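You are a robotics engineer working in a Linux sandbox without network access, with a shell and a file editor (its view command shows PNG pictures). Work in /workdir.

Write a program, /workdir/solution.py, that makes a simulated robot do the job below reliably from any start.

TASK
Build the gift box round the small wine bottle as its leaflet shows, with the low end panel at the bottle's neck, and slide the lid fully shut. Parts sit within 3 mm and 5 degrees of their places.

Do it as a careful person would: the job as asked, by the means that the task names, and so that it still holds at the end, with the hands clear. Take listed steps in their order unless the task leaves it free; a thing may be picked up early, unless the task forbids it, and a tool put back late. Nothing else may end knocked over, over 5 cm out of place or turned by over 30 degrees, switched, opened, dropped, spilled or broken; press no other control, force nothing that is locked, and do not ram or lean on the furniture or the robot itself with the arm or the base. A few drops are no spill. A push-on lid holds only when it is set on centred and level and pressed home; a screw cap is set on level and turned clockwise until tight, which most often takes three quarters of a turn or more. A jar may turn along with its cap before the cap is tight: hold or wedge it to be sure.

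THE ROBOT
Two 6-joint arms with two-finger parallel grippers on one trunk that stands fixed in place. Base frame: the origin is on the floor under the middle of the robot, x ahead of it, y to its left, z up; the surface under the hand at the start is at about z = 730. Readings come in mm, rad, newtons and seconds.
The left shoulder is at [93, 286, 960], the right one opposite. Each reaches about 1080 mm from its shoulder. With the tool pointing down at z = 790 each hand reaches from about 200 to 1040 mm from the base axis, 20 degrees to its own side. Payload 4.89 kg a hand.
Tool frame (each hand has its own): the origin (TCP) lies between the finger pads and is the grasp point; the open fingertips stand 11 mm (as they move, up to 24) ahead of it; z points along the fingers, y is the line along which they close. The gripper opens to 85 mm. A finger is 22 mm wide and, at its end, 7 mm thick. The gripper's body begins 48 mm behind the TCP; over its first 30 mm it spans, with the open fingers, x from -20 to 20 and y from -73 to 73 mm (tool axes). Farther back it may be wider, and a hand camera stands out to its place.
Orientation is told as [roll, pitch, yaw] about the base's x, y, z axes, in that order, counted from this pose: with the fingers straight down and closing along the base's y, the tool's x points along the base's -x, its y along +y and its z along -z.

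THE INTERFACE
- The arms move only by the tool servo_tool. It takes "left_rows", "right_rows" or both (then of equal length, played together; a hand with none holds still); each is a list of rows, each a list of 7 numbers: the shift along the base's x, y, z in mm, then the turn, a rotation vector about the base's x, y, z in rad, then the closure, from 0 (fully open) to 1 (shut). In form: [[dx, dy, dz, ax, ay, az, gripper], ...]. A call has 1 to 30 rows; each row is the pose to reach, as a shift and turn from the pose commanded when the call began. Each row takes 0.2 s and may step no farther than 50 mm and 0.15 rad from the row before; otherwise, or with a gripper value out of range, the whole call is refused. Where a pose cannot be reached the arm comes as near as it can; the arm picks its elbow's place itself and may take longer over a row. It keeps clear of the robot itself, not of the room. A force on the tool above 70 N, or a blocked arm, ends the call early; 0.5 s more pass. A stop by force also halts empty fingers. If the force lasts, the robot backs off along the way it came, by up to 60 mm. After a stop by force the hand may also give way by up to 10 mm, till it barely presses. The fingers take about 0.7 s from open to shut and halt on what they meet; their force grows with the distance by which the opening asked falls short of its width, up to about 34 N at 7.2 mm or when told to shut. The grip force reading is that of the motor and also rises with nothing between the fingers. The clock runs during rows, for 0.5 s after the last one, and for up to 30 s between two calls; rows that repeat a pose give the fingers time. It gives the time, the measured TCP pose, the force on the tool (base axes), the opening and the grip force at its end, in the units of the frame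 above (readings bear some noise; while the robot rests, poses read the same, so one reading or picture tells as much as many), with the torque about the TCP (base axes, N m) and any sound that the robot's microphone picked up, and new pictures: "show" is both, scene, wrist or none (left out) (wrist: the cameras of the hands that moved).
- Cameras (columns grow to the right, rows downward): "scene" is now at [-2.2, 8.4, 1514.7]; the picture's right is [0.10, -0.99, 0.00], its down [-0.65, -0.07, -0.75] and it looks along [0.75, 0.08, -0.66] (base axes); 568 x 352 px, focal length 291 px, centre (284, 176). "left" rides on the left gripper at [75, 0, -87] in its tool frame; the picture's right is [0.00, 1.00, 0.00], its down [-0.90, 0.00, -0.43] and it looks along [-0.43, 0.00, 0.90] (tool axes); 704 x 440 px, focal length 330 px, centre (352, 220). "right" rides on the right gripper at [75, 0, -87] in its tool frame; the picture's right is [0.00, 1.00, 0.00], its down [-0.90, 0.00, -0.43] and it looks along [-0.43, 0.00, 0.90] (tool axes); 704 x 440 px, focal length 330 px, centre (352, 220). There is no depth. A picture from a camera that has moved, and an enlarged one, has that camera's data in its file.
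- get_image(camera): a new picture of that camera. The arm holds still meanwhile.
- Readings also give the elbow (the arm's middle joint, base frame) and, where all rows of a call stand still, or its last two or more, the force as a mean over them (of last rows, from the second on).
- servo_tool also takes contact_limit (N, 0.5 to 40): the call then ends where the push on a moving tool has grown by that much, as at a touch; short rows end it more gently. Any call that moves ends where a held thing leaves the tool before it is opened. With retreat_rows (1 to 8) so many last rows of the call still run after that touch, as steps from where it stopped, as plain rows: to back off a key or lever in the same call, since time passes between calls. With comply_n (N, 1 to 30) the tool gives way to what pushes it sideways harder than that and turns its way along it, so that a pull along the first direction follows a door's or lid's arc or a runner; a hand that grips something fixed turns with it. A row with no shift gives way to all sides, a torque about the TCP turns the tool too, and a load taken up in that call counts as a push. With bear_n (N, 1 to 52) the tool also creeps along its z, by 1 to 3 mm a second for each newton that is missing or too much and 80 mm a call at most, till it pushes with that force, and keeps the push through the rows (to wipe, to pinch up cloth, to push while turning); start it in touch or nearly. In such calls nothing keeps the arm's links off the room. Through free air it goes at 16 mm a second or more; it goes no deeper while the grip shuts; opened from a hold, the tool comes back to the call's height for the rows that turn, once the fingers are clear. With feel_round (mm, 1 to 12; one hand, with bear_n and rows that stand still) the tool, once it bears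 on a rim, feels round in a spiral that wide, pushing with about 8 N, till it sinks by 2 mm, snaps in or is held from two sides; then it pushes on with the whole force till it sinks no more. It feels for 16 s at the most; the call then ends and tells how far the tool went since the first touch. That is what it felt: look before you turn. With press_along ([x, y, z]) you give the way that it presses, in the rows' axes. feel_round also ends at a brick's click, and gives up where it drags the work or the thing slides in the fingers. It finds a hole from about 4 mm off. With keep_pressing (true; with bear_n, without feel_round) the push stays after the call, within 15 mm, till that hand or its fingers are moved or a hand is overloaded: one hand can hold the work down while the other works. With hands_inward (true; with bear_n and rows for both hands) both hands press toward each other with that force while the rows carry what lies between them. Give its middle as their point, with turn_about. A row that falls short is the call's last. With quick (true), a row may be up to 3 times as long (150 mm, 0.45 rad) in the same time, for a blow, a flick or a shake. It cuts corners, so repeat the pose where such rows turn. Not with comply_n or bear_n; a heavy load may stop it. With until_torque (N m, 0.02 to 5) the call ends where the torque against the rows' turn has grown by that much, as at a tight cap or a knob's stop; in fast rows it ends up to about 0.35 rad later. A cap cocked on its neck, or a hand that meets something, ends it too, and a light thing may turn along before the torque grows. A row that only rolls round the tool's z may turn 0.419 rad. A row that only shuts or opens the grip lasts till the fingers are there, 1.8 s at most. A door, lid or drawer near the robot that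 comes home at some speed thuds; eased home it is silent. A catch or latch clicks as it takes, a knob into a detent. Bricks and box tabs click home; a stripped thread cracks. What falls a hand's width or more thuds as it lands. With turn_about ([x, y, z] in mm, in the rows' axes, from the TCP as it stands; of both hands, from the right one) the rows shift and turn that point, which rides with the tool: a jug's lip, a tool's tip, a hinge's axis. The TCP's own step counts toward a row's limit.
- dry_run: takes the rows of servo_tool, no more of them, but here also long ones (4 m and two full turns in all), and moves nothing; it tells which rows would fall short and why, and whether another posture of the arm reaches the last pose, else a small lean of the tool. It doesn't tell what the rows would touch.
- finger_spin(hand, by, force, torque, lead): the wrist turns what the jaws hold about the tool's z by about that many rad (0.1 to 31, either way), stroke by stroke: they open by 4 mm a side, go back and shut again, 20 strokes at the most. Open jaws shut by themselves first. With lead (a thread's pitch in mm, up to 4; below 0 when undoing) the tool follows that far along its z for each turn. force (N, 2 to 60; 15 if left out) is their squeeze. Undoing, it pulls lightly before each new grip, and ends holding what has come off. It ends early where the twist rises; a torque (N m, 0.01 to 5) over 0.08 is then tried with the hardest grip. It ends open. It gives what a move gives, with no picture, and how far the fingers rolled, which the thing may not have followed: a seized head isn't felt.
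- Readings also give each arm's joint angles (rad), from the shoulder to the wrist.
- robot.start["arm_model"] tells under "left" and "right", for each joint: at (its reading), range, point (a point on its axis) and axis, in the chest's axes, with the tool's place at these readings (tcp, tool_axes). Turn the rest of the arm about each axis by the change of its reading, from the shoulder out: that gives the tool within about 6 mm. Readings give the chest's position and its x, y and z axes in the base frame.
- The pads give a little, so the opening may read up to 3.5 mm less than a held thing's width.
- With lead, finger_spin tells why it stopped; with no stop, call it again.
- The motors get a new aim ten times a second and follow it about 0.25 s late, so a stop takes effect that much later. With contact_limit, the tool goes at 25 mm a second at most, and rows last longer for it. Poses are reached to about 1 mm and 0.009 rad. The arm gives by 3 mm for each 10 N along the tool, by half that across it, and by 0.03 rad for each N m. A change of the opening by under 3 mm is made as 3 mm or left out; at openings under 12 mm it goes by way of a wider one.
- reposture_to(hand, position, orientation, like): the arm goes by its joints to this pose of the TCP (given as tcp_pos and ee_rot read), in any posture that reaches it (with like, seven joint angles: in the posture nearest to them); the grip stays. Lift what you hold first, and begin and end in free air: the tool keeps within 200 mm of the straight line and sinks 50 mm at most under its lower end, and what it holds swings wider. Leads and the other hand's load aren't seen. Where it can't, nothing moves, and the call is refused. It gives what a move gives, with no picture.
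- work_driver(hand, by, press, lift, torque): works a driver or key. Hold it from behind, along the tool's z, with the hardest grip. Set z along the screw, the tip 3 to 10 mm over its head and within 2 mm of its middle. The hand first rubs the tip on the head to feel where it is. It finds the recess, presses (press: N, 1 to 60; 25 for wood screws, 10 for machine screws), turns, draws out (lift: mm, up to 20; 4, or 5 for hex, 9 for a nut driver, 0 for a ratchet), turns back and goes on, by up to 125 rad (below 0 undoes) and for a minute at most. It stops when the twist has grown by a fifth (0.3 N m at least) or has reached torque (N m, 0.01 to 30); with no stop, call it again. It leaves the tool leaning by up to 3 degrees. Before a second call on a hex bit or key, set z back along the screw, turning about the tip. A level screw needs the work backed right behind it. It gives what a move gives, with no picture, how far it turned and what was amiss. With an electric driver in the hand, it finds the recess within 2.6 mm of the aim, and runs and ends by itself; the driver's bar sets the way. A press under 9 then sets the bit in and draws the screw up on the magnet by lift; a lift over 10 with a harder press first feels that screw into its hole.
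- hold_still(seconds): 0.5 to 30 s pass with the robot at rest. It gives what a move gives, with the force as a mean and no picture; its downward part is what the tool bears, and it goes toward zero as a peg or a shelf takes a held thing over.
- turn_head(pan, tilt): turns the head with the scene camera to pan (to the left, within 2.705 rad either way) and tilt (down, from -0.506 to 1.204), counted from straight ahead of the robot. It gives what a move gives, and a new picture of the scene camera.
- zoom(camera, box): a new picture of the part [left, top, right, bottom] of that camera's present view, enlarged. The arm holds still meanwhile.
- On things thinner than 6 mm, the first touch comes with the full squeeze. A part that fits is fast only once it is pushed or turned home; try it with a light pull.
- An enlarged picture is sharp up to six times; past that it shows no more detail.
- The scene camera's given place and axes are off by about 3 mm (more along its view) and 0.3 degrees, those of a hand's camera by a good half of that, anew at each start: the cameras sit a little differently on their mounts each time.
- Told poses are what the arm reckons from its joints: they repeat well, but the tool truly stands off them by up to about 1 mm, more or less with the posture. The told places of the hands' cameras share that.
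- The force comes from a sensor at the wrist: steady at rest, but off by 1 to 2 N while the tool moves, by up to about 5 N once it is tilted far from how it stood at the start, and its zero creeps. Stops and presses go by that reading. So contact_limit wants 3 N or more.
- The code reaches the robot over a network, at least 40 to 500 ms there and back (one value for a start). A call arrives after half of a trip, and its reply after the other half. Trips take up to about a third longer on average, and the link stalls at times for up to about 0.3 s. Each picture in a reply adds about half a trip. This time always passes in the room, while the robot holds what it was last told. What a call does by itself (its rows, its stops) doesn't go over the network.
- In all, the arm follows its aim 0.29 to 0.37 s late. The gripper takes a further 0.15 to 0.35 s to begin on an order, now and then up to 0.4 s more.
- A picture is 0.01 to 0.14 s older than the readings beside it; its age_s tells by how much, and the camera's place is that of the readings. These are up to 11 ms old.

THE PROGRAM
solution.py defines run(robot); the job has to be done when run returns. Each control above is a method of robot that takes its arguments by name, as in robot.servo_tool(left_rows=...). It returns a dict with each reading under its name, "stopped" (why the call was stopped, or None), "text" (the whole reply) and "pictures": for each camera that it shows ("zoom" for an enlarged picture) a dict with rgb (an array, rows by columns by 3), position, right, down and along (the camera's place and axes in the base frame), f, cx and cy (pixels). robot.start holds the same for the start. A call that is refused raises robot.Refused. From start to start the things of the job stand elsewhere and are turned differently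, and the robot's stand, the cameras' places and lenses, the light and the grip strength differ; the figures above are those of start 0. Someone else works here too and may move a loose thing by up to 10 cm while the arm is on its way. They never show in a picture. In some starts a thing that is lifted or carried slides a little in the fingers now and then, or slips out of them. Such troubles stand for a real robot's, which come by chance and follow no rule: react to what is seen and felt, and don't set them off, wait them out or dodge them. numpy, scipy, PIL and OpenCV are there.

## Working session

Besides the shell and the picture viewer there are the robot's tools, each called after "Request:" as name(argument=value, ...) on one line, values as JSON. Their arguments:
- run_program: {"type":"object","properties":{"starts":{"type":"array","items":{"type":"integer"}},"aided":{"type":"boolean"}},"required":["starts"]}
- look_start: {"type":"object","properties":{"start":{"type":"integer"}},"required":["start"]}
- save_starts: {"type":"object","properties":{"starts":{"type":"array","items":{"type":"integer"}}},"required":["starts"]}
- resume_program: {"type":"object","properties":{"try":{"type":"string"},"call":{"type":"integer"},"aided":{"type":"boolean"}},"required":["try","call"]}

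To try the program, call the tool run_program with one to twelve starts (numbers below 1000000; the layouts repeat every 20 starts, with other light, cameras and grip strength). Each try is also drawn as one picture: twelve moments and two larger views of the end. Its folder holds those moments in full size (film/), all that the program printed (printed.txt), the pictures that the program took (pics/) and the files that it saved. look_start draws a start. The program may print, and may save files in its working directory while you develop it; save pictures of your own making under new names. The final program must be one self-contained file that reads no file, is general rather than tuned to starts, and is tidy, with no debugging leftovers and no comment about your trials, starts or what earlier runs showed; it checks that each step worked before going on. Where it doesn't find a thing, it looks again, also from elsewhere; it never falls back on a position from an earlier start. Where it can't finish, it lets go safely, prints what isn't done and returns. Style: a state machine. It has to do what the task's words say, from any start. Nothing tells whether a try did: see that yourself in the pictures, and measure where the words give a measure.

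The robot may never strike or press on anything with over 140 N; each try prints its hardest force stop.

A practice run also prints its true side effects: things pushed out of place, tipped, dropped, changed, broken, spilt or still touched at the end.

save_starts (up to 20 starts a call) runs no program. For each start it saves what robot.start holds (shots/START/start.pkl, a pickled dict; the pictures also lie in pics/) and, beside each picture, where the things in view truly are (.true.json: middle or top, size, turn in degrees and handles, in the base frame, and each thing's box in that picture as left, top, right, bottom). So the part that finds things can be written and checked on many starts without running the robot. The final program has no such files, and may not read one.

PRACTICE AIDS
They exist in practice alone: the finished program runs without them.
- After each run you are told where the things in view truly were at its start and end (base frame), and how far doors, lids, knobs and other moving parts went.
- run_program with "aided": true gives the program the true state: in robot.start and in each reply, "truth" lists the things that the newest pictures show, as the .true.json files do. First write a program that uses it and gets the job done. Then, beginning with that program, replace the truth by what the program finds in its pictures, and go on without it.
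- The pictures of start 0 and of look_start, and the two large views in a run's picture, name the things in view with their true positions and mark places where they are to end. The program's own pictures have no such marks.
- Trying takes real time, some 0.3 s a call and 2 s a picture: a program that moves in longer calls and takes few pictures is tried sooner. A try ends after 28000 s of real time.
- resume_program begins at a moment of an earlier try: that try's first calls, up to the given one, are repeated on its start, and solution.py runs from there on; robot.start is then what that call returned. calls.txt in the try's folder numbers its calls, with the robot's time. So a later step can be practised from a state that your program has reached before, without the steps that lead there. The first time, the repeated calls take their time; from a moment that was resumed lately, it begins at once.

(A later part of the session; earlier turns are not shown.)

```bash
cd /workdir; cat dev/src/d_arm.py dev/src/i_finder.py
```

```text
# ---------------------------------------------------------------------------- the arms and cameras

FULL_OPENING = 85.0
TOOL_DOWN = np.diag([-1.0, 1.0, -1.0, 1.0])
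HAND_CAMERA = frame((75, 0, -87), -25.5 * Y) @ frame(turn=90 * Z)


class Setback(Exception):
    """A step went wrong; the message tells how, and the weight how much it counts towards giving up."""

    def __init__(self, message, weight=1):
        super().__init__(message)
        self.weight = weight


def told_pose(picture):
    pose = from_axes(*(picture[key] for key in ('right', 'down', 'along', 'position')))
    pose[:3, :3] = Rotation.from_matrix(pose[:3, :3]).as_matrix()
    return pose


def fingertip(opening):
    """How far ahead of the TCP the fingertips stand; they swing on links of 57 mm."""
    return 24 - 57.15 + np.sqrt(57.15 ** 2 - (opening / 2 - 6.2) ** 2)


@functools.lru_cache(None)
def finger_solids(opening):
    tip, inner = fingertip(opening), opening / 2
    spans = []
    for s in (-1, 1):
        spans += [(-11, 11, s * inner, s * (inner + 7), tip - 38, tip),
                  (-7.5, 7.5, s * (inner + 7), s * (inner + 14), tip - 42, tip - 7)]
    return boxes(*spans)


@functools.lru_cache(None)
def palm_solids(opening):
    """Finger links, gripper body, camera and the box opposite the camera, in the tool frame."""
    tip, inner = fingertip(opening), opening / 2
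    swing = 0.57 - np.arcsin((inner - 6.2) / 57.15)
    links = [((inner + 12, tip - 38), (inner + 27, tip - 57), 28), ((inner + 8, tip - 43), (13, -84), 39),
             ((inner + 23, tip - 52), (31 + 33 * np.cos(swing), -95 + 32 * np.sin(swing)), 28)]
    group = [boxes((-20, 20, -30, 30, -80, -48), (-20, 20, -64, 64, -96, -64), (-38, 38, -40, 40, -200, -76),
                   (62, 100, -16, 16, -122, -81), (-57, -30, -25, 25, -130, -78))]
    for s, (start, end, width) in itertools.product((-1, 1), links):
        group.append(beam((0, s * start[0], start[1]), (0, s * end[0], end[1]), X, width, 13))
    return np.concatenate(group)


@dataclass
class Posture:
    """How much reach an arm has left, how far its wrist is spun, and the beams along its links."""
    spare_reach: float
    spin: float
    beams: list

    def links(self):
        return np.concatenate([beam(start, end, across, size, size) for start, end, across, size in self.beams])


class Arm:
    """One arm: its kinematics, its latest readings, what it holds and the rows that move it."""

    def __init__(self, robot, name):
        self.robot, self.name = robot, name
        self.side = 1 if name == 'left' else -1
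        model = robot.start['arm_model'][name]
        points, axes = np.array(model['point']), np.array(model['axis'])
        self.base = points[0] + robot.start['chest position']
        self.upper = np.linalg.norm(cross(points[3] - points[1], axes[1]))
        self.fore = np.linalg.norm(cross(points[4] - points[3], axes[1]))
        self.offset = (points[5] - points[0]) @ axes[1]
        self.wrist = abs((points[6] - points[5]) @ axes[5])
        self.hand = abs((np.array(model['tcp']) - points[5]) @ axes[6])
        self.spin_limit = np.degrees(model['range'][6][1]) - 5
        self.load = self.hold = None
        self.bias, self.sightings = np.zeros(3), 0
        self.read(robot.start)
        self.sight(robot.start['pictures'][name])
        self.aim, self.checks = self.pose, 3
        self.asked = FULL_OPENING if self.opening > 80 else 0.0

    def read(self, reply):
        turn = Rotation.from_euler('xyz', reply[self.name + '_ee_rot']).as_rotvec(degrees=True)
        self.reading = frame(reply[self.name + '_tcp_pos'], turn) @ TOOL_DOWN
        self.opening = float(np.clip(reply[self.name + '_opening'], 0, FULL_OPENING))
        self.believe(shifted(self.reading, self.bias))

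    def sight(self, picture):
        """Takes the tool's pose from that of its camera, which is steadier than the readings."""
        self.believe(told_pose(picture) @ inverse(HAND_CAMERA))
        self.sightings += 1
        self.bias = self.bias + (self.pose[:3, 3] - self.reading[:3, 3] - self.bias) / self.sightings

    def believe(self, pose):
        self.pose = pose
        if self.load:
            self.load.pose = pose @ self.hold

    def carry(self, part):
        """From now on the part rides with the tool as it stands; None for an empty hand."""
        self.load = part
        self.hold = inverse(self.pose) @ part.pose if part else None

    def check_aim(self):
        """In free air the tool stands at its aim, give or take; the mean of such checks tells the aim."""
        self.checks += 1
        self.aim = blend(self.aim, self.pose, 1 / self.checks)

    def upward_force(self):
        reply = self.robot.hold_still(seconds=0.8)
        return reply[self.name + '_ft_force'][2]

    def posture(self, pose):
        """The elbow-up posture for a tool pose; None if it is out of reach or near a lock."""
        tool = pose[:3, 2]
        centre = pose[:3, 3] - self.hand * tool
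        out = (centre - self.base)[:2]
        if np.linalg.norm(out) < 300:
            return None
        bearing = np.arctan2(out[1], out[0]) - np.arcsin(self.offset / np.linalg.norm(out))
        ahead = np.cos(bearing) * X + np.sin(bearing) * Y
        aside = cross(Z, ahead)
        link = cross(tool, aside)
        if np.linalg.norm(link) < 0.35:
            return None
        link = unit(link)
        knuckle = centre - self.wrist * link
        root = knuckle - self.offset * aside
        reach = np.linalg.norm(root - self.base)
        spare = self.upper + self.fore - reach
        spin = np.degrees(np.arctan2(cross(link, pose[:3, 0]) @ tool, -link @ pose[:3, 0]))
        if spare < 6 or abs(spin) > self.spin_limit:
            return None
        line = (root - self.base) / reach
        foot = (reach ** 2 + self.upper ** 2 - self.fore ** 2) / (2 * reach)
        elbow = self.base + foot * line + np.sqrt(self.upper ** 2 - foot ** 2) * cross(line, aside)
        inward = np.sign(self.offset) * aside
        return Posture(spare, spin, [
            (centre - 60 * tool, centre + 60 * tool, link, 84), (knuckle - 60 * link, centre, aside, 84),
            (root - 60 * inward, knuckle, link, 84), (elbow, root, aside, 90),
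            (elbow - 45 * inward, elbow + 205 * inward, line, 120),
            (self.base + 138 * inward, elbow + 138 * inward, aside, 130)])

    @property
    def solids(self):
        """The boxes of the arm and hand as they stand."""
        hand = np.concatenate([finger_solids(round(self.opening)), palm_solids(round(self.opening))])
        posture = self.posture(self.pose)
        return np.concatenate([placed_boxes(self.pose, hand)] + ([posture.links] if posture else []))

    def follow(self, poses, **options):
        """Runs through poses, one for each row; tells why it stopped, if it did.

        Rows count from the aim: the pose last asked for, which the tool only comes near to.
        After a stop the aim is known only roughly.
        """
        closure = 1 - self.asked / FULL_OPENING
        for first in range(0, len(poses), 29):
            chunk = poses[first:first + 29]
            rows = [[*(pose[:3, 3] - self.aim[:3, 3]), *np.radians(turn_between(self.aim, pose)), closure]
                    for pose in chunk + chunk[-1:]]
            reply = self.robot.servo_tool(**{self.name + '_rows': np.array(rows).tolist()}, show='none', **options)
            self.read(reply)
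            stopped = reply['stopped'] or (None if is_near(self.pose, chunk[-1], 10, 5) else 'the arm fell short')
            if stopped:
                self.aim, self.checks = self.pose, 0
                return stopped
            self.aim = chunk[-1]
        if not options and np.linalg.norm(rows[-1][:3]) > 20:
            self.check_aim()
        return None

    def line(self, goal, step=30.0, **options):
        return self.follow(between(self.aim, goal, step), **options)

    def set_opening(self, opening):
        self.asked = float(np.clip(opening, 0, FULL_OPENING))
        self.follow([self.aim] * 2)


def between(start, end, step=30.0, extra_turns=0):
    """Poses on a straight line, at most `step` mm and 7 degrees apart; the last is the end."""
    turned = sum(apart(blend(start, end, k / 4, extra_turns), blend(start, end, (k + 1) / 4, extra_turns))[1]
                 for k in range(4))
    count = int(max(apart(start, end)[0] / step, turned / min(7.0, step)) - 0.01) + 1
    return [blend(start, end, k / count, extra_turns) for k in range(1, count + 1)]


class Cameras:
    """Takes pictures and corrects their told poses by what calibration has found."""

    def __init__(self, robot, arms):
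        self.robot, self.arms = robot, arms
        names = ['scene'] + [arm.name for arm in arms]
        self.mounts = {name: np.eye(4) for name in names}
        self.gains = {name: np.ones(3) for name in names}
        self.whole = {name: self.view(name, robot.start['pictures'][name]) for name in names}

    def view(self, name, picture):
        robot_solids = grown(np.concatenate([arm.solids for arm in self.arms]), 2.0)
        return View(picture, told_pose(picture) @ self.mounts[name], self.gains[name], robot_solids)

    def balance(self, name, views, floor):
        """Takes the colour cast out of a camera's pictures, by the pine of the floor in the first."""
        points = placed(floor.pose, list(itertools.product(range(-40, 41, 10), range(-50, 41, 10), (0,))))
        colour = np.median(views[0].sample(views[0].project(points)[None])[0], 0)
        gains = np.clip(FLOOR_TINT * colour[1] / colour, 0.85, 1.18)
        self.gains[name] = self.gains[name] * gains
        for view in views:
            view.image *= gains

    def hand(self, arm):
        picture = self.robot.get_image(camera=arm.name)['pictures'][arm.name]
        arm.sight(picture)
        return self.view(arm.name, picture)

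    def turn_head(self, pan, tilt):
        self.whole['scene'] = self.view('scene', self.robot.turn_head(pan=pan, tilt=tilt)['pictures']['scene'])
        return self.whole['scene']

    def zoom(self, name, points):
        """The part of a camera's view that shows these points, enlarged."""
        if name != 'scene':
            self.whole[name].pose = self.arms[name == 'right'].pose @ HAND_CAMERA
        size, pixels = self.whole[name].size, self.whole[name].project(points)
        low, high = pixels.min(0) - 4, pixels.max(0) + 4
        extent = size * np.clip(np.max((high - low) / size), 1 / 6, 1)
        corner = np.clip((low + high - extent) / 2, 0, size - extent)
        box = [int(value) for value in (*corner, *(corner + extent))]
        return self.view(name, self.robot.zoom(camera=name, box=box)['pictures']['zoom'])

    def all_round(self, arm, points):
        """Pictures of some points from the hand that is near them, the head and the other hand."""
        others = [other.name for other in self.arms if other is not arm and not other.load]
        return [self.hand(arm)] + [self.zoom(name, points) for name in ('scene', *others)]




# ---------------------------------------------------------------------------- finding a lost part

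class Relief:
    """The height of the known things over the table, in cells of the kit's frame, a little slimmed."""
    CELL, CORNER, SIZE = 2.0, np.array([-260.0, -760.0]), (760, 270)

    def __init__(self, bench):
        self.to_kit = inverse(bench.board.pose)
        heights = np.full(self.SIZE, bench.board.pose[2, 3] + TABLE_TOP, np.float32)
        group = corners(np.concatenate([body.solids for body in bench.bodies]))
        for box in group[np.argsort(group[:, :, 2].max(1))]:
            cv2.fillConvexPoly(heights, cv2.convexHull(self.cells(box)), box[:, 2].max())
        ys, xs = self.CORNER[::-1, None, None] + self.CELL * np.indices(self.SIZE)
        leaflets = bench.board.pose[2, 3] + np.interp(xs, *LEAFLET_SLOPE[:, ::2].T) - 1000 * (np.abs(ys) > 440)
        self.heights = cv2.erode(np.maximum(heights, leaflets.astype(np.float32)), np.ones((3, 3)))

    def covers(self, points, margin):
        """Which points are over the table."""
        on_plan = placed(self.to_kit, points)[..., :2]
        return ((on_plan > TABLE_SPAN[0] - margin) & (on_plan < TABLE_SPAN[1] + margin)).all(-1)

    def cells(self, points):
        return np.rint((placed(self.to_kit, points)[..., :2] - self.CORNER) / self.CELL).astype(np.int32)

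    def under(self, points):
        cells = np.clip(self.cells(points), 0, np.array(self.SIZE[::-1]) - 1)
        return self.heights[cells[..., 1], cells[..., 0]]


class Clues:
    """What one picture tells of a kind of part: where its colours show unexplained, and the edges."""
    STRIDE = 4

    def __init__(self, view, kind, bench, relief):
        self.view = view
        pixels = np.stack(np.meshgrid(*(np.arange(self.STRIDE / 2, n, self.STRIDE) for n in view.size)), -1)
        ends = view.eye + view.rays(pixels).reshape(-1, 3)
        depth = first_hits(view.eye, ends, np.concatenate([body.solids for body in bench.bodies] + [view.robot_solids]))
        self.depth = self.enlarged(np.minimum(depth, 5000).reshape(pixels.shape[:2]))
        scale = view.focal * -view.pose[2, 2] / (view.eye[2] - TABLE_HEIGHT)
        beyond = ~relief.covers(view.meets(ends - view.eye, TABLE_HEIGHT), 0) & (kind is not BOTTLE)
        self.colours = {}
        for material in kind.spots:
            explained = beyond | (first_hits(view.eye, ends, grown(bench.showing(material), 1.5)) < depth)
            suits = likeness(view.image, material) * (2 - 0.8 * self.enlarged(explained.reshape(pixels.shape[:2]))) - 1
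            self.colours[material] = cv2.GaussianBlur(suits.astype(np.float32), (0, 0), max(1.0, 1.2 * scale))
        self.edges = np.stack(view.edge_maps(max(1.0, 1.5 * scale)))

    def enlarged(self, values):
        return cv2.resize(values.astype(np.float32), tuple(self.view.size), interpolation=cv2.INTER_NEAREST)

    def look_up(self, points):
        """The rows and columns at which points appear, and whether the picture would show them."""
        pixels = np.rint(self.view.project(points)).astype(int)
        inside = ((pixels >= 0) & (pixels < self.view.size)).all(-1)
        columns, rows = np.moveaxis(pixels * inside[..., None], -1, 0)
        return rows, columns, inside & ((points - self.view.eye) @ self.view.pose[:3, 2] < self.depth[rows, columns] + 4)

    def colour_merit(self, material, points):
        rows, columns, shown = self.look_up(points)
        return (self.colours[material][rows, columns] * shown).mean(1)

    def edge_merit(self, marks):
        """For many sets of marks, how clearly those that form the outline lie on edges."""
        points = marks[:, :, 0]
        facing = np.einsum('nmkj,nmj->nmk', marks[:, :, 2:], self.view.eye - points) > 0
        outline = facing[..., 0] != facing[..., 1]
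        rows, columns, shown = self.look_up(points)
        along = self.view.project(points + marks[:, :, 1]) - self.view.project(points)
        directions = np.rint(np.arctan2(along[..., 0], -along[..., 1]) * 8 / np.pi).astype(int) % 8
        return ((self.edges[directions, rows, columns] - 0.2) * outline * shown).sum(1) / (outline.sum(1) + 3)


class Finder:
    """Searches pictures for a part in any attitude.

    Many trial poses are each let down till they rest on something, and rated by colours and
    edges. The better ones are varied ever more finely; some may then stay higher up, as if they
    lay on a thing that is not known to be there. A trial is a turn and a middle.
    """

    def __init__(self, bench, kind, views):
        self.kind, self.relief = kind, Relief(bench)
        self.clues = [Clues(view, kind, bench, self.relief) for view in views]
        self.random = np.random.default_rng(0)
        shape = kind.shape
        self.spots = {material: spots - shape.middle for material, spots in kind.spots.items()}
        self.faces = unit(1 / np.ptp(shape.corners, axis=0))
        self.marks = self.random.permutation(shape.marks)[:70]
        self.marks[:, 0] -= shape.middle
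        self.feet = np.concatenate([self.marks[:, 0], np.unique(shape.corners, axis=0) - shape.middle])
        self.radius = np.linalg.norm(self.feet, axis=1).max()

    def settled(self, turns, middles):
        feet = middles[:, None] + self.feet @ turns.transpose(0, 2, 1)
        return middles + np.outer((self.relief.under(feet) - feet[..., 2]).max(1), Z)

    def pose_of(self, turn, middle):
        return from_axes(*turn.T, middle) @ frame(-self.kind.shape.middle)

    def levelled(self, pose):
        """Makes a pose level if it nearly is, and lets it rest on what is just under it."""
        up = pose[:3, :3] @ unit(np.where(np.abs(pose[2, :3]) < 0.06, 0, pose[2, :3]))
        turn = Rotation.from_rotvec(cross(up, Z)).as_matrix() @ pose[:3, :3]
        middle = placed(pose, self.kind.shape.middle)
        resting = self.settled(turn[None], middle[None])[0]
        return self.pose_of(turn, resting if abs(resting[2] - middle[2]) < 3 else middle)

    def colour_merits(self, turns, middles):
        """How well the part's colours would show; seen edge-on, it would explain less of a picture."""
        total = 0
        for clues in self.clues:
            facing = np.abs(np.einsum('nij,ni->nj', turns, unit(clues.view.eye - middles))) @ self.faces
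            for material, spots in self.spots.items():
                merit = clues.colour_merit(material, middles[:, None] + spots @ turns.transpose(0, 2, 1))
                total += np.minimum(merit, merit * (0.5 + 0.6 * facing)) / len(self.spots)
        return total

    def colour_merit(self, pose):
        return self.colour_merits(pose[None, :3, :3], placed(pose, [self.kind.shape.middle]))[0]

    def merits(self, turns, middles):
        marks = (self.marks.reshape(-1, 3) @ turns.transpose(0, 2, 1)).reshape(len(turns), -1, 4, 3)
        marks[:, :, 0] += middles[:, None]
        edges = sum(clues.edge_merit(marks) for clues in self.clues)
        return edges + self.colour_merits(turns, middles) - 10 * ~self.relief.covers(middles, 40)

    def first_trials(self, clues, count):
        """Trials that put some spot of the part on a pixel of its colour, most of them nearly level."""
        material, spots = next(iter(self.spots.items()))
        rays = clues.view.rays(np.argwhere(clues.colours[material] > 0)[:, ::-1])
        values = clues.colours[material][clues.colours[material] > 0]
        weights = values ** 2 * self.relief.covers(clues.view.meets(rays, TABLE_HEIGHT + 30), self.radius + 25)
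        if not weights.any():
            return np.eye(3)[None], clues.view.eye[None] * Z
        rays = self.random.choice(rays, count, p=weights / weights.sum(dtype=float))
        leans = self.random.normal(size=(count, 3)) * self.random.choice((0, 0.15, 0.5), (count, 1))
        turns = Rotation.from_rotvec(np.outer(self.random.uniform(0, 2 * np.pi, count), Z)) * Rotation.from_rotvec(leans)
        turns = turns.as_matrix() @ self.random.choice(QUARTER_TURNS, count)
        offsets = np.einsum('nij,nj->ni', turns, self.random.choice(spots, count))
        heights = np.full((count, 1), TABLE_HEIGHT + 30)
        for _ in range(3):
            middles = self.settled(turns, clues.view.meets(rays, heights) - offsets)
            heights = (middles + offsets)[:, 2:]
        return turns, middles

    def best_poses(self, count):
        """The best poses found, well apart from each other."""
        turns, middles = map(np.concatenate, zip(*(self.first_trials(clues, 3000) for clues in self.clues)))
        merits = self.merits(turns, middles)
        for keep, spread in ((300, 7), (200, 6), (120, 5), (80, 4), (50, 3), (30, 2), (20, 1.5), (20, 1)):
            best = np.argsort(-merits)[:keep]
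            noise = spread * self.random.normal(size=(2, len(best), 2000 // keep, 3))
            noise *= self.random.choice((0, 1, 4), noise.shape, p=(0.45, 0.45, 0.1))
            noise[:, :, 0] = 0
            middles = (middles[best, None] + noise[1] @ turns[best].transpose(0, 2, 1)).reshape(-1, 3)
            varied = Rotation.from_rotvec(1.3 / self.radius * noise[0].reshape(-1, 3)).as_matrix()
            turns = np.repeat(turns[best], noise.shape[2], 0) @ varied
            resting = self.settled(turns, middles)
            lifts = (middles - resting)[:, 2].clip(0) * (np.arange(len(middles)) % 2 == 0)
            middles = resting + np.outer(lifts, Z)
            merits = self.merits(turns, middles) - 0.1 * len(self.clues) * np.tanh(lifts / 10)
            winners = merits.reshape(len(best), -1).argmax(1) + noise.shape[2] * np.arange(len(best))
            turns, middles, merits = turns[winners], middles[winners], merits[winners]
        chosen = []
        for k in np.argsort(-merits)[:20]:
            pose = self.pose_of(turns[k], middles[k])
            if not any(is_near(pose @ flip, other, 5, 10) for other in chosen for flip in self.kind.flips):
                chosen.append(pose)
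        return chosen[:count]
```

```bash
cd /workdir; cat dev/src/a_geometry.py dev/src/b_models.py
```

```text
"""Builds the wine gift box round its bottle, in the order of the leaflet, and slides the lid shut.

Every thing has a model made of boxes and edges. The edges are fitted to the pictures to tell
where it is; the boxes tell what hides it and what a hand would run into. Lengths are in mm,
angles in degrees unless they are named as rad, poses are 4 x 4 matrices in the base frame.
"""
import contextlib
import functools
import itertools
from dataclasses import dataclass, replace

import cv2
import numpy as np
from scipy.spatial.transform import Rotation

X, Y, Z = np.eye(3)
QUARTER_TURNS = np.rint(Rotation.create_group('O').as_matrix())


# ---------------------------------------------------------------------------- poses and boxes

def frame(at=(0, 0, 0), turn=(0, 0, 0)):
    """The pose at a point, turned by a rotation vector in degrees."""
    pose = np.eye(4)
    pose[:3, :3] = Rotation.from_rotvec(np.radians(turn)).as_matrix()
    pose[:3, 3] = at
    return pose


def level(x, y, z, yaw=0.0):
    return frame((x, y, z), yaw * Z)


def from_axes(x, y, z, at):
    return np.vstack([np.column_stack([x, y, z, at]), [0, 0, 0, 1]])


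def inverse(pose):
    return np.linalg.inv(pose)


def shifted(pose, by):
    return frame(by) @ pose


def backed(pose, by):
    """A tool pose drawn back along its fingers."""
    return pose @ frame(-by * Z)


def placed(pose, points):
    return np.asarray(points, float) @ pose[:3, :3].T + pose[:3, 3]


def unit(vectors):
    vectors = np.asarray(vectors, float)
    return vectors / np.maximum(np.linalg.norm(vectors, axis=-1, keepdims=True), 1e-9)


def cross(a, b):
    """The cross product of two single vectors, much faster than numpy's."""
    return np.array([a[1] * b[2] - a[2] * b[1], a[2] * b[0] - a[0] * b[2], a[0] * b[1] - a[1] * b[0]])


def turn_between(start, end):
    """The rotation vector, in degrees and base axes, that turns one pose into the other."""
    return np.degrees(Rotation.from_matrix(end[:3, :3] @ start[:3, :3].T).as_rotvec())


def apart(start, end):
    """Distance and angle between two poses."""
    return np.linalg.norm(end[:3, 3] - start[:3, 3]), np.linalg.norm(turn_between(start, end))


def is_near(first, second, distance, angle):
    return np.all(np.less(apart(first, second), (distance, angle)))


def angle_between(a, b):
    return np.degrees(np.arccos(np.clip(unit(a) @ unit(b), -1, 1)))


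def heading(direction):
    return np.degrees(np.arctan2(direction[1], direction[0]))


def blend(start, end, share, extra_turns=0):
    """A pose on the way between two others; the turn about the vertical may go the long way."""
    whole = Rotation.from_matrix(end[:3, :3] @ start[:3, :3].T)
    quat = whole.as_quat(canonical=True)
    twist = np.degrees(2 * np.arctan2(quat[2], quat[3]))
    swing = turn_between(start, frame(turn=-twist * Z) @ end)
    pose = frame(turn=share * (twist + 360 * extra_turns) * Z) @ frame(turn=share * swing) @ start
    pose[:3, 3] = start[:3, 3] + share * (end[:3, 3] - start[:3, 3])
    return pose


def grid(*ranges):
    """All combinations of some ranges; each is 0 or (from, to, step)."""
    axes = [np.arange(r[0], r[1] + r[2] / 2, r[2]) if r else [0.0] for r in ranges]
    return np.array(list(itertools.product(*axes)))


def padded(points, by):
    """The corners of a cube round each point."""
    return (np.asarray(points)[:, None] + grid(*[(-by, by, 2 * by)] * 3)).reshape(-1, 3)


def boxes(*spans):
    """Boxes from (x0, x1, y0, y1, z0, z1). Each is five rows: its axes, middle and half size."""
    spans = np.reshape(spans, (-1, 3, 2)).astype(float)
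    axes = np.tile(np.eye(3), (len(spans), 1, 1))
    half = np.abs(spans[..., 1] - spans[..., 0]) / 2
    return np.concatenate([axes, spans.mean(2)[:, None], half[:, None]], 1)


def beam(start, end, across, width, depth):
    """A box from one point to another, `width` wide along the direction `across`."""
    start, end = np.asarray(start, float), np.asarray(end, float)
    along = unit(end - start)
    third = unit(cross(along, across))
    half = np.array([np.linalg.norm(end - start), width, depth]) / 2
    return np.array([[along, cross(third, along), third, (start + end) / 2, half]])


def placed_boxes(pose, group):
    moved = group.copy()
    moved[:, :4] = group[:, :4] @ pose[:3, :3].T
    moved[:, 3] += pose[:3, 3]
    return moved


def grown(group, by):
    bigger = group.copy()
    bigger[:, 4] += by
    return bigger


def corners(group):
    signs = np.array(list(itertools.product((-1, 1), repeat=3)))
    return group[:, None, 3] + (signs * group[:, None, 4]) @ group[:, :3]


def clearance(first, second):
    """The least gap between two groups of boxes, by separating axes; at most 60."""
    span = [np.einsum('nij,ni->nj', np.abs(g[:, :3]), g[:, 4]) for g in (first, second)]
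    rough = np.abs(first[:, None, 3] - second[None, :, 3]) - span[0][:, None] - span[1][None]
    near = np.nonzero(rough.max(2) < 60)
    if not len(near[0]):
        return 60.0
    a, b = first[near[0]], second[near[1]]
    crossed = np.cross(a[:, :3, None], b[:, None, :3]).reshape(-1, 9, 3)
    axes = np.concatenate([a[:, :3], b[:, :3], unit(crossed)], 1)
    gaps = np.abs(np.einsum('nkj,nj->nk', axes, b[:, 3] - a[:, 3]))
    for g in (a, b):
        gaps -= np.einsum('nki,ni->nk', np.abs(axes @ g[:, :3].transpose(0, 2, 1)), g[:, 4])
    gaps[:, 6:][np.linalg.norm(crossed, axis=2) < 1e-3] = -np.inf
    return min(60.0, gaps.max(1).min())


def first_hits(eye, points, group):
    """What share of its way from the eye to each point a ray goes before it enters one of the boxes."""
    origin = np.einsum('mij,mj->mi', group[:, :3], eye - group[:, 3])
    rays = np.einsum('mij,nj->nmi', group[:, :3], points - eye)
    rays[np.abs(rays) < 1e-9] = 1e-9
    half = group[:, 4] - 0.4
    low, high = (-half - origin) / rays, (half - origin) / rays
    enters, leaves = np.minimum(low, high).max(2), np.maximum(low, high).min(2)
    return np.where((enters < leaves) & (enters > 0), enters, np.inf).min(1)


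def hidden(eye, points, group):
    return first_hits(eye, points, group) < 0.998


# ---------------------------------------------------------------------------- models of the things

def edge(start, end, normal_a, normal_b):
    """Marks along an edge. Each is four rows: point, direction, the normals of its two faces.

    Long edges are marked more thinly, so that they don't outvote the short ones.
    """
    length = np.linalg.norm(end - start)
    count = int(1.8 * np.sqrt(length))
    points = start + np.outer((np.arange(count) + 0.5) / count, end - start)
    return np.array([[point, (end - start) / length, normal_a, normal_b] for point in points])


def prism(outline, low, high, axes=(X, Y, Z)):
    """Marks on the outer edges of a counter-clockwise outline drawn out along the third axis."""
    ring = np.array(outline, float) @ np.array(axes[:2])
    up = axes[2]
    sides = unit(np.roll(ring, -1, 0) - ring)
    normal = np.cross(axes[0], axes[1])
    outward = np.cross(sides, normal)
    marks = []
    for k, (point, following) in enumerate(zip(ring, np.roll(ring, -1, 0))):
        marks.append(edge(point + low * up, following + low * up, outward[k], -up))
        marks.append(edge(point + high * up, following + high * up, outward[k], up))
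        if np.cross(sides[k - 1], sides[k]) @ normal > 0.6:
            marks.append(edge(point + low * up, point + high * up, outward[k - 1], outward[k]))
    return np.concatenate(marks)


def block(x0, x1, y0, y1, z0, z1):
    return prism([(x0, y0), (x1, y0), (x1, y1), (x0, y1)], z0, z1)


def rim(x, y, half_x, half_y):
    """Marks round a rectangle that is seen from above at z = 0."""
    marks = block(x - half_x, x + half_x, y - half_y, y + half_y, -10, 0)
    marks = marks[marks[:, 0, 2] == 0]
    marks[:, 2:] = Z
    return marks


class Shape:
    """A solid: `solids` are its boxes, of which `trim` are walnut, and `marks` lie on its edges."""

    def __init__(self, spans, marks=None, trim=()):
        self.solids, self.trim = boxes(*spans, *trim), boxes(*trim)
        self.marks = np.concatenate(marks or [block(*span) for span in (*spans, *trim)])
        self.corners = corners(self.solids).reshape(-1, 3)
        self.middle = (self.corners.min(0) + self.corners.max(0)) / 2

    def marks_for(self, eye):
        """The marks that are turned to an eye, given in the shape's own frame."""
        sight = unit(eye - self.marks[:, 0])
        facing = np.einsum('nkj,nj->nk', self.marks[:, 2:], sight)
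        outline = (facing.max(1) > 0.02) & (facing.min(1) <= 0.02)
        return self.marks[outline | (facing.min(1) > 0.15)]


class BottleShape(Shape):
    """A solid of revolution about z, whose outline depends on where it is seen from.

    To an eye close by, the glass mirrors too much to show a true outline.
    """
    PROFILE = np.array([(0, 26), (107, 26), (142, 13), (157, 13), (158, 13.3), (196, 13.3)])

    def __init__(self):
        spans = [(-a, a, -b, b, 0, 107) for a, b in ((26, 3), (3, 26), (23, 12), (12, 23), (18.5, 18.5))]
        spans += [(-13, 13, -13, 13, 107, 126)] + [(-a, a, -b, b, 126, 196) for a, b in ((12, 5), (5, 12), (9, 9))]
        rings = []
        for radius, z, end in ((25.3, 0.3, -Z), (13.3, 158, None), (13.3, 196, Z)):
            for angle in np.radians(np.arange(0, 360, 8)):
                out = np.cos(angle) * X + np.sin(angle) * Y
                rings.append([[radius * out + z * Z, np.cross(Z, out), out, out if end is None else end]])
        super().__init__(spans, rings)

    def marks_for(self, eye):
        if np.linalg.norm(eye - self.middle) < 140:
            return self.marks[:0]
        z = np.append(np.arange(4.0, 158, 6.0), np.arange(159.0, 196, 3.0))
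        radius = np.interp(z, *self.PROFILE.T)
        slope = (np.interp(z + 2, *self.PROFILE.T) - np.interp(z - 2, *self.PROFILE.T)) / 4
        cosine = (radius + slope * (eye[2] - z)) / np.hypot(eye[0], eye[1])
        z, radius, slope, cosine = (v[np.abs(cosine) < 0.95] for v in (z, radius, slope, cosine))
        marks = [super().marks_for(eye)]
        for side in (-1, 1):
            angle = np.arctan2(eye[1], eye[0]) + side * np.arccos(cosine)
            out = np.outer(np.cos(angle), X) + np.outer(np.sin(angle), Y)
            points = radius[:, None] * out + np.outer(z, Z)
            marks.append(np.stack([points, unit(slope[:, None] * out + Z), out, out], 1))
        return np.concatenate(marks)


def cradle_shape(half, height, radius):
    """A plate whose notch is an arc round the bottle's axis, which lies 40 above its foot."""
    limit = np.arccos((40 - height) / radius)
    arc = [(radius * np.sin(a), 40 - radius * np.cos(a)) for a in np.linspace(limit, -limit, 8)]
    outline = [(-half, 0), (half, 0), (half, height), *arc, (-half, height)]
    spans = [(-half, half, -4, 4, 0, 40 - radius)]
    spans += [(s * arc[0][0], s * half, -4, 4, 0, height) for s in (-1, 1)]
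    spans += [(s * arc[2][0], s * half, -4, 4, 0, arc[2][1]) for s in (-1, 1)]
    return Shape(spans, [prism(outline, -4, 4, (X, Z, Y))])


def post_shape():
    """Grooves run down the +x and +y faces; z = 0 is the shoulder above the tenon."""
    outline = [(-9, -9), (9, -9), (9, -3.3), (4.7, -3.3), (4.7, 3.3), (9, 3.3), (9, 9),
               (3.3, 9), (3.3, 4.7), (-3.3, 4.7), (-3.3, 9), (-9, 9)]
    tenon = (-6, 6, -6, 6, -7.5, 0)
    spans = [(-9, 4.7, -9, 4.7, 0, 76), (0, 9, -9, -3.3, 0, 76), (-9, -3.3, 0, 9, 0, 76),
             (3.3, 9, 3.3, 9, 0, 76), tenon]
    below = block(-6, 6, -6, 6, -7, 0)
    return Shape(spans, [prism(outline, 0, 76), below[below[:, 0, 2] < 0]])


def end_panel_shape(height, *trim):
    """A plate whose lowest 2 mm are tapered, which alone tells which way up a plain one lies."""
    taper = [[(s * (45.8 + 0.6 * z), t * (1.8 + 0.6 * z), z), unit((0.6 * s, 0.6 * t, 1)), s * X, t * Y]
             for s in (-1, 1) for t in (-1, 1) for z in np.linspace(0.4, 1.0, 4)]
    spans = [(-47, 47, -3, 3, 2, height), (-45.8, 45.8, -1.8, 1.8, 0, 2)]
    strips = [marks[(marks[:, 0, 2] < height) & (np.abs(marks[:, 0, 1]) == 4)] for marks in (block(*span) for span in trim)]
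    return Shape(spans, [block(-47, 47, -3, 3, 0, height), taper, *strips], trim)


def lid_shape():
    """The tapered nose is at -x and the handle at +x; z = 0 is the underside."""
    outline = [(-111, -40.5), (-107, -42.5), (111, -42.5), (111, 42.5), (-107, 42.5), (-111, 40.5)]
    plate = prism(outline, 0, 6)
    nose = plate[:, 0, 0] < -110
    plate[nose, 0, 2] = 1.2 + 0.6 * plate[nose, 0, 2]
    handle = (95, 110, -25.5, 25.5, 6, 21.5)
    return Shape([(-111, 111, -42.5, 42.5, 0, 6)], [plate, block(*handle)], [handle])


@dataclass(frozen=True, eq=False)
class Kind:
    """A sort of part.

    spots:      for each of its materials, points inside it that show this material
    material:   what it is made of apart from its trim, if that is the same all over
    sites:      where fingers can take it, best first: the axis along which they close, the box between them
    twins:      turns about z that leave it as it was
    lookalikes: turns about z that change it only a little
    entries:    how far before its seat it meets the box, each time anew
    pauses:     how far before its seat it is looked at again
    way_out:    the floor's direction from which it comes
    play:       how far it may lie off its seat: along the floor's y, upward, and as a lean
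    joint:      what holds it in the box
    sag:        how far its weight may tilt it against the pads
    """
    name: str
    shape: Shape
    spots: dict
    material: str
    sites: tuple
    twins: tuple = (0,)
    lookalikes: tuple = ()
    entries: tuple = (7.5,)
    pauses: tuple = ()
    way_out: tuple = (0, 0, 1)
    play: tuple = (0.4, 3.0, 1.5)
    joint: str = 'cradles'
    sag: float = 0.25

    def flips(self):
        """The distinct quarter turns about its middle after which it fills much the same room."""
        size, middle, flips = np.ptp(self.shape.corners, axis=0), self.shape.middle, []
        for turn in QUARTER_TURNS:
            flip = from_axes(*turn, middle) @ frame(-middle)
            known = any(is_near(flip, other @ level(0, 0, 0, twin), 1, 1) for other in flips for twin in self.twins)
            if not known and np.allclose(np.abs(turn) @ size, size, atol=8):
                flips.append(flip)
        return flips


def panel_kind(name, shape, half, height, face, twins, more_sites=()):
    sites = [(1, (x - 11, x + 11, *face, height - 18, height)) for x in (0, -half / 2, half / 2)]
    sites += [(2, (x - 11, x + 11, -3, 3, 0, height)) for x in (0, -half / 2, half / 2, 11 - half, half - 11)]
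    spots = {'pine': grid((3 - half, half - 3, (half - 3) / 4), 0, (3, height - 3, (height - 6) / 4))}
    return Kind(name, shape, spots, 'pine', (*sites, *more_sites), twins, entries=(76.0,), pauses=(80.0,), joint='grooves')


def cradle_kind(name, half, height, radius, sites):
    points = grid((2.5 - half, half - 2.5, (half - 2.5) / 4), 0, (2.5, height - 2.5, (height - 5) / 4))
    spots = {'cherry': points[np.linalg.norm(points - 40 * Z, axis=1) > radius + 2]}
    horns = [(2, (s * (half - 14), s * half, -4, 4, 0, height)) for s in (-1, 1)]
    return Kind(name, cradle_shape(half, height, radius), spots, 'cherry', (*sites, *horns), (0, 180),
                play=(0.4, 3.0, 3.0), joint='socket')


# Plates have x along their length, y across their faces and z = 0 at their lower edge.
POST = Kind('corner post', post_shape(), {'walnut': grid((-5, 5, 10), (-5, 5, 10), (-3, 73, 9.5))}, 'walnut',
            tuple((axis, (-9, 9, -9, 9, z, z + 30)) for z in (46, 23, 0) for axis in (0, 1)),
            lookalikes=(90, 180, 270), play=(0.4, 3.0, 3.0), joint='socket')
FOOT_CRADLE = cradle_kind('foot cradle', 35, 27, 26.4,
                          ((0, (-35, 35, -4, 4, 11, 27)), (0, (-35, 35, -4, 4, 0, 16)),
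                           (1, (9, 31, -4, 4, 10, 21)), (1, (-31, -9, -4, 4, 10, 21)), (2, (-11, 11, -4, 4, 0, 16))))
NECK_CRADLE = cradle_kind('neck cradle', 22, 37, 13.4, ((1, (-11, 11, -4, 4, 11, 29)), (0, (-22, 22, -4, 4, 15, 37))))
BOTTLE = Kind('bottle', BottleShape(),
              {'capsule': grid((-6, 6, 12), (-6, 6, 12), (163, 191, 7)),
               'glass': grid((-12, 12, 24), (-12, 12, 24), (8, 116, 18))}, None,
              ((0, (-26, 26, -9, 9, 67, 89)), (0, (-26, 26, -9, 9, 82, 104))), tuple(range(0, 360, 10)),
              entries=(10.0,), play=(3.0, 3.0, 1.5))
RAILS = [(-98.6, 98.6, 3, 13, 71, 76), (-98.6, 98.6, 3, 13, 58.7, 64.7)]
SIDE_PANEL = panel_kind('side panel', Shape([(-103, 103, -3, 3, 0, 76)], trim=RAILS), 103, 76, (-3, 13), (0,),
                        [(2, (x - 11, x + 11, 4, 13, 58.7, 76)) for x in (-50, 50)])
STRIPS = [(-42.5, 42.5, 3, 4, 70.7, 76), (-42.5, 42.5, -4, -3, 70.7, 76)]
TALL_PANEL = panel_kind('tall end panel', end_panel_shape(76, *STRIPS), 47, 76, (-4, 4), (0, 180))
LOW_PANEL = panel_kind('low end panel', end_panel_shape(64), 47, 64, (-3, 3), (0, 180))
LID = Kind('lid', lid_shape(), {'pine': grid((-106, 90, 28), (-38, 38, 19), (3, 3, 1))}, 'pine',
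           ((0, (94.5, 110.5, -11, 11, 7, 22)),),
           entries=(222.0, 204.0, 6.0), pauses=(180.0, 100.0, 25.0), way_out=(0, -1, 0), play=(3.0, 0.2, 0.1),
           joint='rails', sag=0.5)

# The box floor has z = 0 at its top and the bottle's foot towards +y.
FLOOR = Shape([(-67, 67, -123, 123, -14, 0)],
              [rim(0, 0, 67, 123), rim(0, 60, 35.2, 4.2), rim(0, -72, 22.2, 4.2)]
              + [rim(x, y, 6.2, 6.2) for x in (-52, 52) for y in (-108, 108)])

# The leaflet's steps, each with its part's seat in the floor's frame.
STEPS = [(POST, level(52, 108, 0, 180)), (POST, level(52, -108, 0, 90)),
         (POST, level(-52, 108, 0, -90)), (POST, level(-52, -108, 0, 0)),
         (FOOT_CRADLE, level(0, 60, -7.7)), (NECK_CRADLE, level(0, -72, -7.7)),
         (BOTTLE, frame((0, 97.0, 32), 90 * X)),
         (SIDE_PANEL, level(52, 0, 0, 90)), (SIDE_PANEL, level(-52, 0, 0, -90)),
         (TALL_PANEL, level(0, 108, 0)), (LOW_PANEL, level(0, -108, 0)),
         (LID, level(0, -6, 64.8, -90))]

# The kit's frame is that of the floor as it is laid out on the board.
TABLE_HEIGHT, TABLE_TOP, BOARD_TOP = 730.0, -26.0, -14.0
BOARD = Shape([(-170, 140, -440, 440, TABLE_TOP, BOARD_TOP)])
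RACK_SPANS = [(-148, -112, -395, -185, BOARD_TOP, 0), (-135, -84, 177, 423, BOARD_TOP, -1),
              (-84, 75, 177, 423, BOARD_TOP, 11)]
RACKS = Shape(RACK_SPANS + [(-56, 16, -385, -190, BOARD_TOP, 2)], [block(*span) for span in RACK_SPANS])
PINE_RACKS = [0, 3]
TABLE_SPAN = np.array([(-240, -585), (200, 585)])
LEAFLET_SLOPE = np.array([(161, 0, -28), (307, 0, 237)])
TABLE_AND_LEAFLETS = np.concatenate([boxes((-900, 900, -1200, 1200, -90, TABLE_TOP)), beam(*LEAFLET_SLOPE, Y, 880, 8)])
RACKED = [(POST, level(-130, y, 0, yaw)) for y, yaw in ((-215, 0), (-265, -90), (-315, -90), (-365, 180))]
RACKED += [(NECK_CRADLE, level(-115, 236, -9, -90)), (SIDE_PANEL, level(50, 300, -9, -90)),
           (SIDE_PANEL, level(-5, 300, -9, -90)), (TALL_PANEL, level(-60, 236, -9, -90)),
           (LOW_PANEL, level(-60, 364, -9, -90)), (LID, level(-20, -286, 2, -90))]


class Body:
    """A shape at the pose where it is believed to be, with its material if that is the same all over."""

    def __init__(self, shape, pose, material=None):
        self.shape, self.pose, self.material = shape, pose, material

    @property
    def solids(self):
        return placed_boxes(self.pose, self.shape.solids)

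    @property
    def middle(self):
        return placed(self.pose, self.shape.middle)

    @property
    def corners(self):
        return placed(self.pose, self.shape.corners)


class Part(Body):
    """A part of the kit.

    `step` is the number of the step that built it in, if one has; a part is `askew` if it
    doesn't sit well there and no hand can get at it.
    """

    def __init__(self, kind, pose):
        super().__init__(kind.shape, pose, kind.material)
        self.kind, self.step, self.askew = kind, None, False
```

```bash
cd /workdir; cat dev/src/c_vision.py; cat dev/ed.py; cat dev/brief.py
```

```text
# ---------------------------------------------------------------------------- fitting models to pictures

EDGE_CONTRAST = 0.025
GAMMA = 2.2

# For each material: the logarithms of red and of blue over green, how far they may stray,
# and the least and greatest logarithm of green.
MATERIALS = {'teal': (-0.36, 0.03, 0.2, 3.0, 6.0), 'pine': (0.18, -0.29, 0.19, 3.3, 6.0),
             'walnut': (0.3, -0.25, 0.25, 0.0, 4.55), 'cherry': (0.5, -0.39, 0.26, 2.0, 4.9),
             'capsule': (1.3, 0.2, 0.8, 0.0, 5.0), 'glass': (0.0, -0.05, 0.35, 0.0, 4.0)}
FLOOR_TINT, TABLE_TINT = np.array([(1.14, 1.0, 0.765), (0.985, 1.0, 1.035)])


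def likeness(colours, material):
    """For each colour, from 0 to 1, how well it suits a material; in a glare, red can rise no more."""
    red, blue, stray, darkest, brightest = MATERIALS[material]
    logs = np.log(colours + 5)
    green = logs[..., 1]
    glare = np.clip((colours[..., 1] - 210) / 45, 0, 1)
    off = np.hypot(logs[..., 0] - green - red * (1 - glare), logs[..., 2] - green - blue * (1 - 0.1 * glare))
    shade = np.minimum(green - darkest, brightest - green)
    return np.clip(np.minimum(3 * (1.15 - off / stray), 1 + 4 * shade), 0, 1)


class View:
    """A picture with its camera's pose, and the boxes of the robot that stood in it."""

    def __init__(self, picture, pose, gains, robot_solids):
        self.pose = pose
        light = (picture['rgb'] * gains ** (1 - (picture['rgb'] / 255) ** 6)).astype(np.float32) ** GAMMA
        self.image = cv2.GaussianBlur(light, (0, 0), 0.8) ** (1 / GAMMA)
        self.size = np.array(self.image.shape[1::-1])
        self.focal = picture['f']
        self.centre = np.array([picture['cx'], picture['cy']]) - 0.5
        self.robot_solids = robot_solids

    @property
    def eye(self):
        return self.pose[:3, 3]

    def project(self, points):
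        local = (points - self.eye) @ self.pose[:3, :3]
        return self.centre + self.focal * local[..., :2] / np.maximum(local[..., 2:], 1e-3)

    def rays(self, pixels):
        """The directions through some pixels, each 1 long in the camera's depth."""
        return (pixels - self.centre) / self.focal @ self.pose[:3, :2].T + self.pose[:3, 2]

    def meets(self, rays, heights):
        """Where some rays come down to a height."""
        return self.eye + rays * (heights - self.eye[2]) / np.minimum(rays[:, 2:], -1e-3)

    def shows(self, points, solids):
        """Which points lie in the picture and are hidden neither by the boxes nor by the robot."""
        pixels = self.project(points)
        seen = ((pixels > 4) & (pixels < self.size - 5)).all(-1)
        seen[seen] = ~hidden(self.eye, points[seen], np.concatenate([solids, self.robot_solids]))
        return seen

    def sample(self, pixels):
        pixels = pixels.astype(np.float32)
        return cv2.remap(self.image, pixels[..., 0], pixels[..., 1], cv2.INTER_LINEAR,
                         borderMode=cv2.BORDER_REPLICATE)

    def read(self, values, points):
        """Looks up a map of the picture's size where the points appear; 0 outside it."""
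        pixels = np.rint(self.project(points)).astype(int)
        inside = ((pixels >= 0) & (pixels < self.size)).all(-1)
        pixels[~inside] = 0
        return values[pixels[..., 1], pixels[..., 0]] * inside

    def edge_maps(self, blur):
        """For eight directions across an edge, how clear such an edge is near each pixel."""
        brightness = np.linalg.norm(self.image, axis=2) + 60
        down, right = np.gradient(self.image, axis=(0, 1))
        changes = [np.linalg.norm(right * np.cos(a) + down * np.sin(a), axis=2) / brightness
                   for a in np.arange(8) * np.pi / 8]
        maps = [np.clip((changes[k] - changes[k - 4] - EDGE_CONTRAST / 2) / 0.05, 0, 1) for k in range(8)]
        disc = cv2.getStructuringElement(cv2.MORPH_ELLIPSE, (2 * int(blur / 2) + 1,) * 2)
        return [cv2.GaussianBlur(cv2.dilate(merit.astype(np.float32), disc), (0, 0), blur) for merit in maps]


class Trace:
    """The edges of one body as they should appear in one view, and what the picture has there."""

    def __init__(self, view, body, solids):
        self.view, self.body = view, body
        marks = body.shape.marks_for(placed(inverse(body.pose), view.eye))
        points = placed(body.pose, marks[:, 0])
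        ahead = view.project(points + 0.5 * marks[:, 1] @ body.pose[:3, :3].T)
        pixels = view.project(points)
        keep = view.shows(points, solids)
        depth = np.linalg.norm(points - view.eye, axis=1)
        keep &= np.linalg.norm(ahead - pixels, axis=1) > 0.1 * view.focal / depth
        self.points, self.pixels = marks[keep, 0], pixels[keep]
        self.along = unit(ahead - pixels)[keep]
        self.across = self.along[:, ::-1] * (-1, 1)
        inside = view.project(points - 0.5 * marks[:, 2:].sum(1) @ body.pose[:3, :3].T) - pixels
        self.across[np.einsum('nj,nj->n', inside[keep], self.across) < 0] *= -1
        within = marks[keep, None, 0] - 0.1 * marks[keep, None, 2:].sum(2) - body.shape.trim[:, 3]
        self.on_trim = (np.abs(within) < body.shape.trim[:, 4]).all(2).any(1)
        self.scale = view.focal / np.linalg.norm(body.middle - view.eye)
        self.found = self.strength = None

    def __len__(self):
        return len(self.points)

    def contrast(self, reach):
        """Across each mark, from -reach to reach pixels: the change of light, the relative change
        of colour, and how well the colour a little farther in suits the body."""
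        steps = np.arange(-reach - 1, reach + 4)
        line = self.pixels[:, None] + steps[:, None] * self.across[:, None]
        colours = sum(self.view.sample(line + k * self.along[:, None]) for k in (-1.5, 0, 1.5)) / 3
        before, after = colours[:, :-4], colours[:, 2:-2]
        change = np.linalg.norm(after ** GAMMA - before ** GAMMA, axis=2)
        relative = np.linalg.norm(after - before, axis=2) / 2 / (np.linalg.norm(colours[:, 1:-3], axis=2) + 60)
        suits = likeness(colours, self.body.material) if self.body.material else np.ones(line.shape[:2])
        suits[self.on_trim] = likeness(colours[self.on_trim], 'walnut')
        return change, relative, np.maximum(suits[:, 3:-1], suits[:, 4:]).clip(0.25)

    def match(self, reach):
        """Finds for each mark the most telling edge within reach."""
        change, relative, suits = self.contrast(reach + 1)
        before, here, after, relative = change[:, :-2], change[:, 1:-1], change[:, 2:], relative[:, 1:-1]
        steps = np.arange(-reach, reach + 1)
        peaks = ((here >= before) & (here > after) & (relative > EDGE_CONTRAST)) * suits[:, 1:-1]
        merit = peaks * np.minimum(relative, 0.15) * np.exp(-(steps / (reach + 0.5)) ** 2)
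        best = (np.arange(len(self)), merit.argmax(1))
        bend = np.minimum(before[best] - 2 * here[best] + after[best], -1e-9)
        offset = steps[best[1]] + np.clip((before[best] - after[best]) / (2 * bend), -1, 1)
        self.found = self.pixels + offset[:, None] * self.across
        self.strength = peaks[best] * np.minimum(relative[best] / 0.08, 1)

    def misses(self):
        pixels = self.view.project(placed(self.body.pose, self.points))
        return np.einsum('nj,nj->n', self.found - pixels, self.across)

    def slopes(self, freedom):
        """Pixels across each edge for each of the six motions of a freedom."""
        points = placed(self.body.pose, self.points)
        axes = self.view.pose[:3, :3]
        local = (points - self.view.eye) @ axes
        depth_part = -np.einsum('nj,nj->n', self.across, local[:, :2] / local[:, 2:])
        pull = self.view.focal / local[:, 2:] * np.column_stack([self.across, depth_part]) @ axes.T
        result = np.zeros((len(self), 6))
        for mover, sign in ((self.body, 1), (self.view, -1)):
            if mover in freedom.pivots:
                pivot = freedom.pivots[mover] @ freedom.motion
                result[:, :3] += sign * pull @ pivot[:3, :3]
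                result[:, 3:] += sign * np.radians(np.cross(points - pivot[:3, 3], pull) @ pivot[:3, :3])
        return result


class Freedom:
    """Lets bodies or cameras shift and turn together, each way by about its spread.

    The six motions are counted in the pivot's axes; without a pivot, in each mover's own.
    """

    def __init__(self, movers, spread, pivot=None):
        self.pivots = {mover: mover.pose if pivot is None else pivot for mover in movers}
        self.starts = {mover: mover.pose for mover in movers}
        self.spread = np.maximum(spread, 1e-3)
        self.value = np.zeros(6)

    @property
    def motion(self):
        return frame(self.value[:3], self.value[3:])

    def add(self, change):
        self.value = self.value + change
        for mover, pivot in self.pivots.items():
            mover.pose = pivot @ self.motion @ inverse(pivot) @ self.starts[mover]


def traces_of(views, bodies, scenery):
    solids = np.concatenate([body.solids for body in dict.fromkeys([*bodies, *scenery])])
    traces = [Trace(view, body, solids) for view in views for body in bodies]
    return [trace for trace in traces if len(trace)]


def scores(traces, freedom, changes, slack):
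    """How well the edges would lie on contrast after each change, give or take `slack` mm."""
    total = np.zeros(len(changes))
    for trace in traces:
        moves = changes @ trace.slopes(freedom).T
        reach = int(min(np.abs(moves).max(), 90)) + 2
        _, relative, suits = trace.contrast(reach)
        merit = suits * np.clip((relative - EDGE_CONTRAST / 2) / 0.06, 0, 1)
        blur = max(0.7, slack * trace.scale)
        merit = cv2.GaussianBlur(merit, (int(6 * blur) | 1, 1), blur)
        index = np.clip(np.rint(moves).astype(int) + reach, 0, 2 * reach)
        total += merit[np.arange(len(trace)), index].sum(1)
    return total


def search(views, bodies, scenery, freedom, changes, slack=0.7):
    """Moves a freedom to the best of many trial changes, as a start for `fit`.

    Where the pictures leave a doubt, things are taken to have stayed in place.
    """
    total = scores(traces_of(views, bodies, scenery), freedom, changes, slack)
    total += 3 * np.exp(-np.sum((freedom.value + changes) ** 2, 1) / 8)
    freedom.add(changes[total.argmax()])


def fit(views, bodies, scenery, freedoms, reaches=(6, 4, 2, 2)):
    """Moves the freedoms till the bodies' edges lie on those of the pictures.

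    Blur makes a body look a little fatter or thinner all round; that much is left out.
    """
    weight = np.concatenate([1 / freedom.spread ** 2 for freedom in freedoms])
    for reach in reaches:
        traces = traces_of(views, bodies, scenery)
        for trace in traces:
            trace.match(reach)
        for _ in range(3):
            normal = np.diag(weight)
            pull = -weight * np.concatenate([freedom.value for freedom in freedoms])
            for trace in traces:
                misses = trace.misses()
                trust = trace.strength / (1 + (misses / (0.3 * reach)) ** 2)
                slopes = np.hstack([trace.slopes(freedom) for freedom in freedoms])
                weighted = slopes.T * trust - np.outer(trust @ slopes, trust) / (trust.sum() + 8)
                normal = normal + weighted @ slopes
                pull = pull + weighted @ misses
            for freedom, change in zip(freedoms, np.linalg.solve(normal, pull).reshape(-1, 6)):
                freedom.add(change)


def confirmations(views, bodies, scenery):
    """For each mark on the bodies' visible edges, from 0 to 1, how clearly the pictures confirm it."""
    values = [np.zeros(0)]
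    for trace in traces_of(views, bodies, scenery):
        trace.match(2)
        values.append(trace.strength * (np.abs(trace.misses()) < max(1.3, 0.45 * trace.scale)))
    return np.concatenate(values)


def sub(f,a,b,n=1):
    f='/workdir/dev/src/'+[x for x in __import__('os').listdir('/workdir/dev/src') if x.startswith(f+'_')][0] if len(f)==1 else f
    s=open(f).read(); assert s.count(a)>=1,(f,a); open(f,'w').write(s.replace(a,b) if n==0 else s.replace(a,b,n))

def cut(f,start,end,new):
    import glob
    p=glob.glob('/workdir/dev/src/%s_*.py'%f)[0];a=open(p).read();i=a.index(start);j=a.index(end,i) if end else len(a)
    open(p,'w').write(a[:i]+new+a[j:])
import sys,re,glob,numpy as np
for a in sys.argv[1:]:
  for d in sorted(glob.glob('/workdir/runs/'+a+'*')):
    print('==',d.split('/')[-1]);st='';pk=[]
    for l in open(d+'/log.txt'):
        l=l.rstrip()
        if not l.startswith(' '):
            if pk: print(' ',st,pk) if len(pk)>3 else 0;pk=[]
            st=' '.join(l.split()[:5:2]);
            if l.startswith('review'): print(' ',st)
            continue
        m=re.match(r'\s+(\d+) (\w+) d \[(.*?)\] \[(.*?)\] sup (\[.*?\]) (\S*)',l)
        if l.startswith('     w '):
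            v=eval('['+l[7:].replace(') (','),(')+']');pk.append(v[arm=='right'][0])
        if '   plan' in l: arm='right' if ' right ' in l else 'left'
        if m:
            k=m.group(2);dd=np.array(m.group(3).split(),float);r=np.array(m.group(4).split(),float)
            if k in('kit','head'): continue
            if np.linalg.norm(dd)>(1.7 if k=='seated' else 3.5) or np.linalg.norm(r)>2.5 or float(m.group(6))<.65: print(' ',st,re.sub(r'\s+',' ',l).split(' at ')[0][:125])
        elif 'SETBACK' in l or ' old ' in l or 'FORCED' in l: print(' ',st,re.sub(r'\s+',' ',l)[:95])
        elif l.startswith('   !') and 'changed by as much' not in l: print(' ',st,re.sub(r'\s+',' ',l)[22:70])
        elif re.search('locate [34]',l) and (not st.startswith('search 0') or float(l.split()[-2])<150):
            print(' ',st,re.sub(r'\s+',' ',l)[:120])
        elif 'plan' in l and (float(l.split('cost')[1].split()[0])>6 or 'False' in l): print(' ',st,re.sub(r'\s+',' ',l))
    print('  end',st)
```

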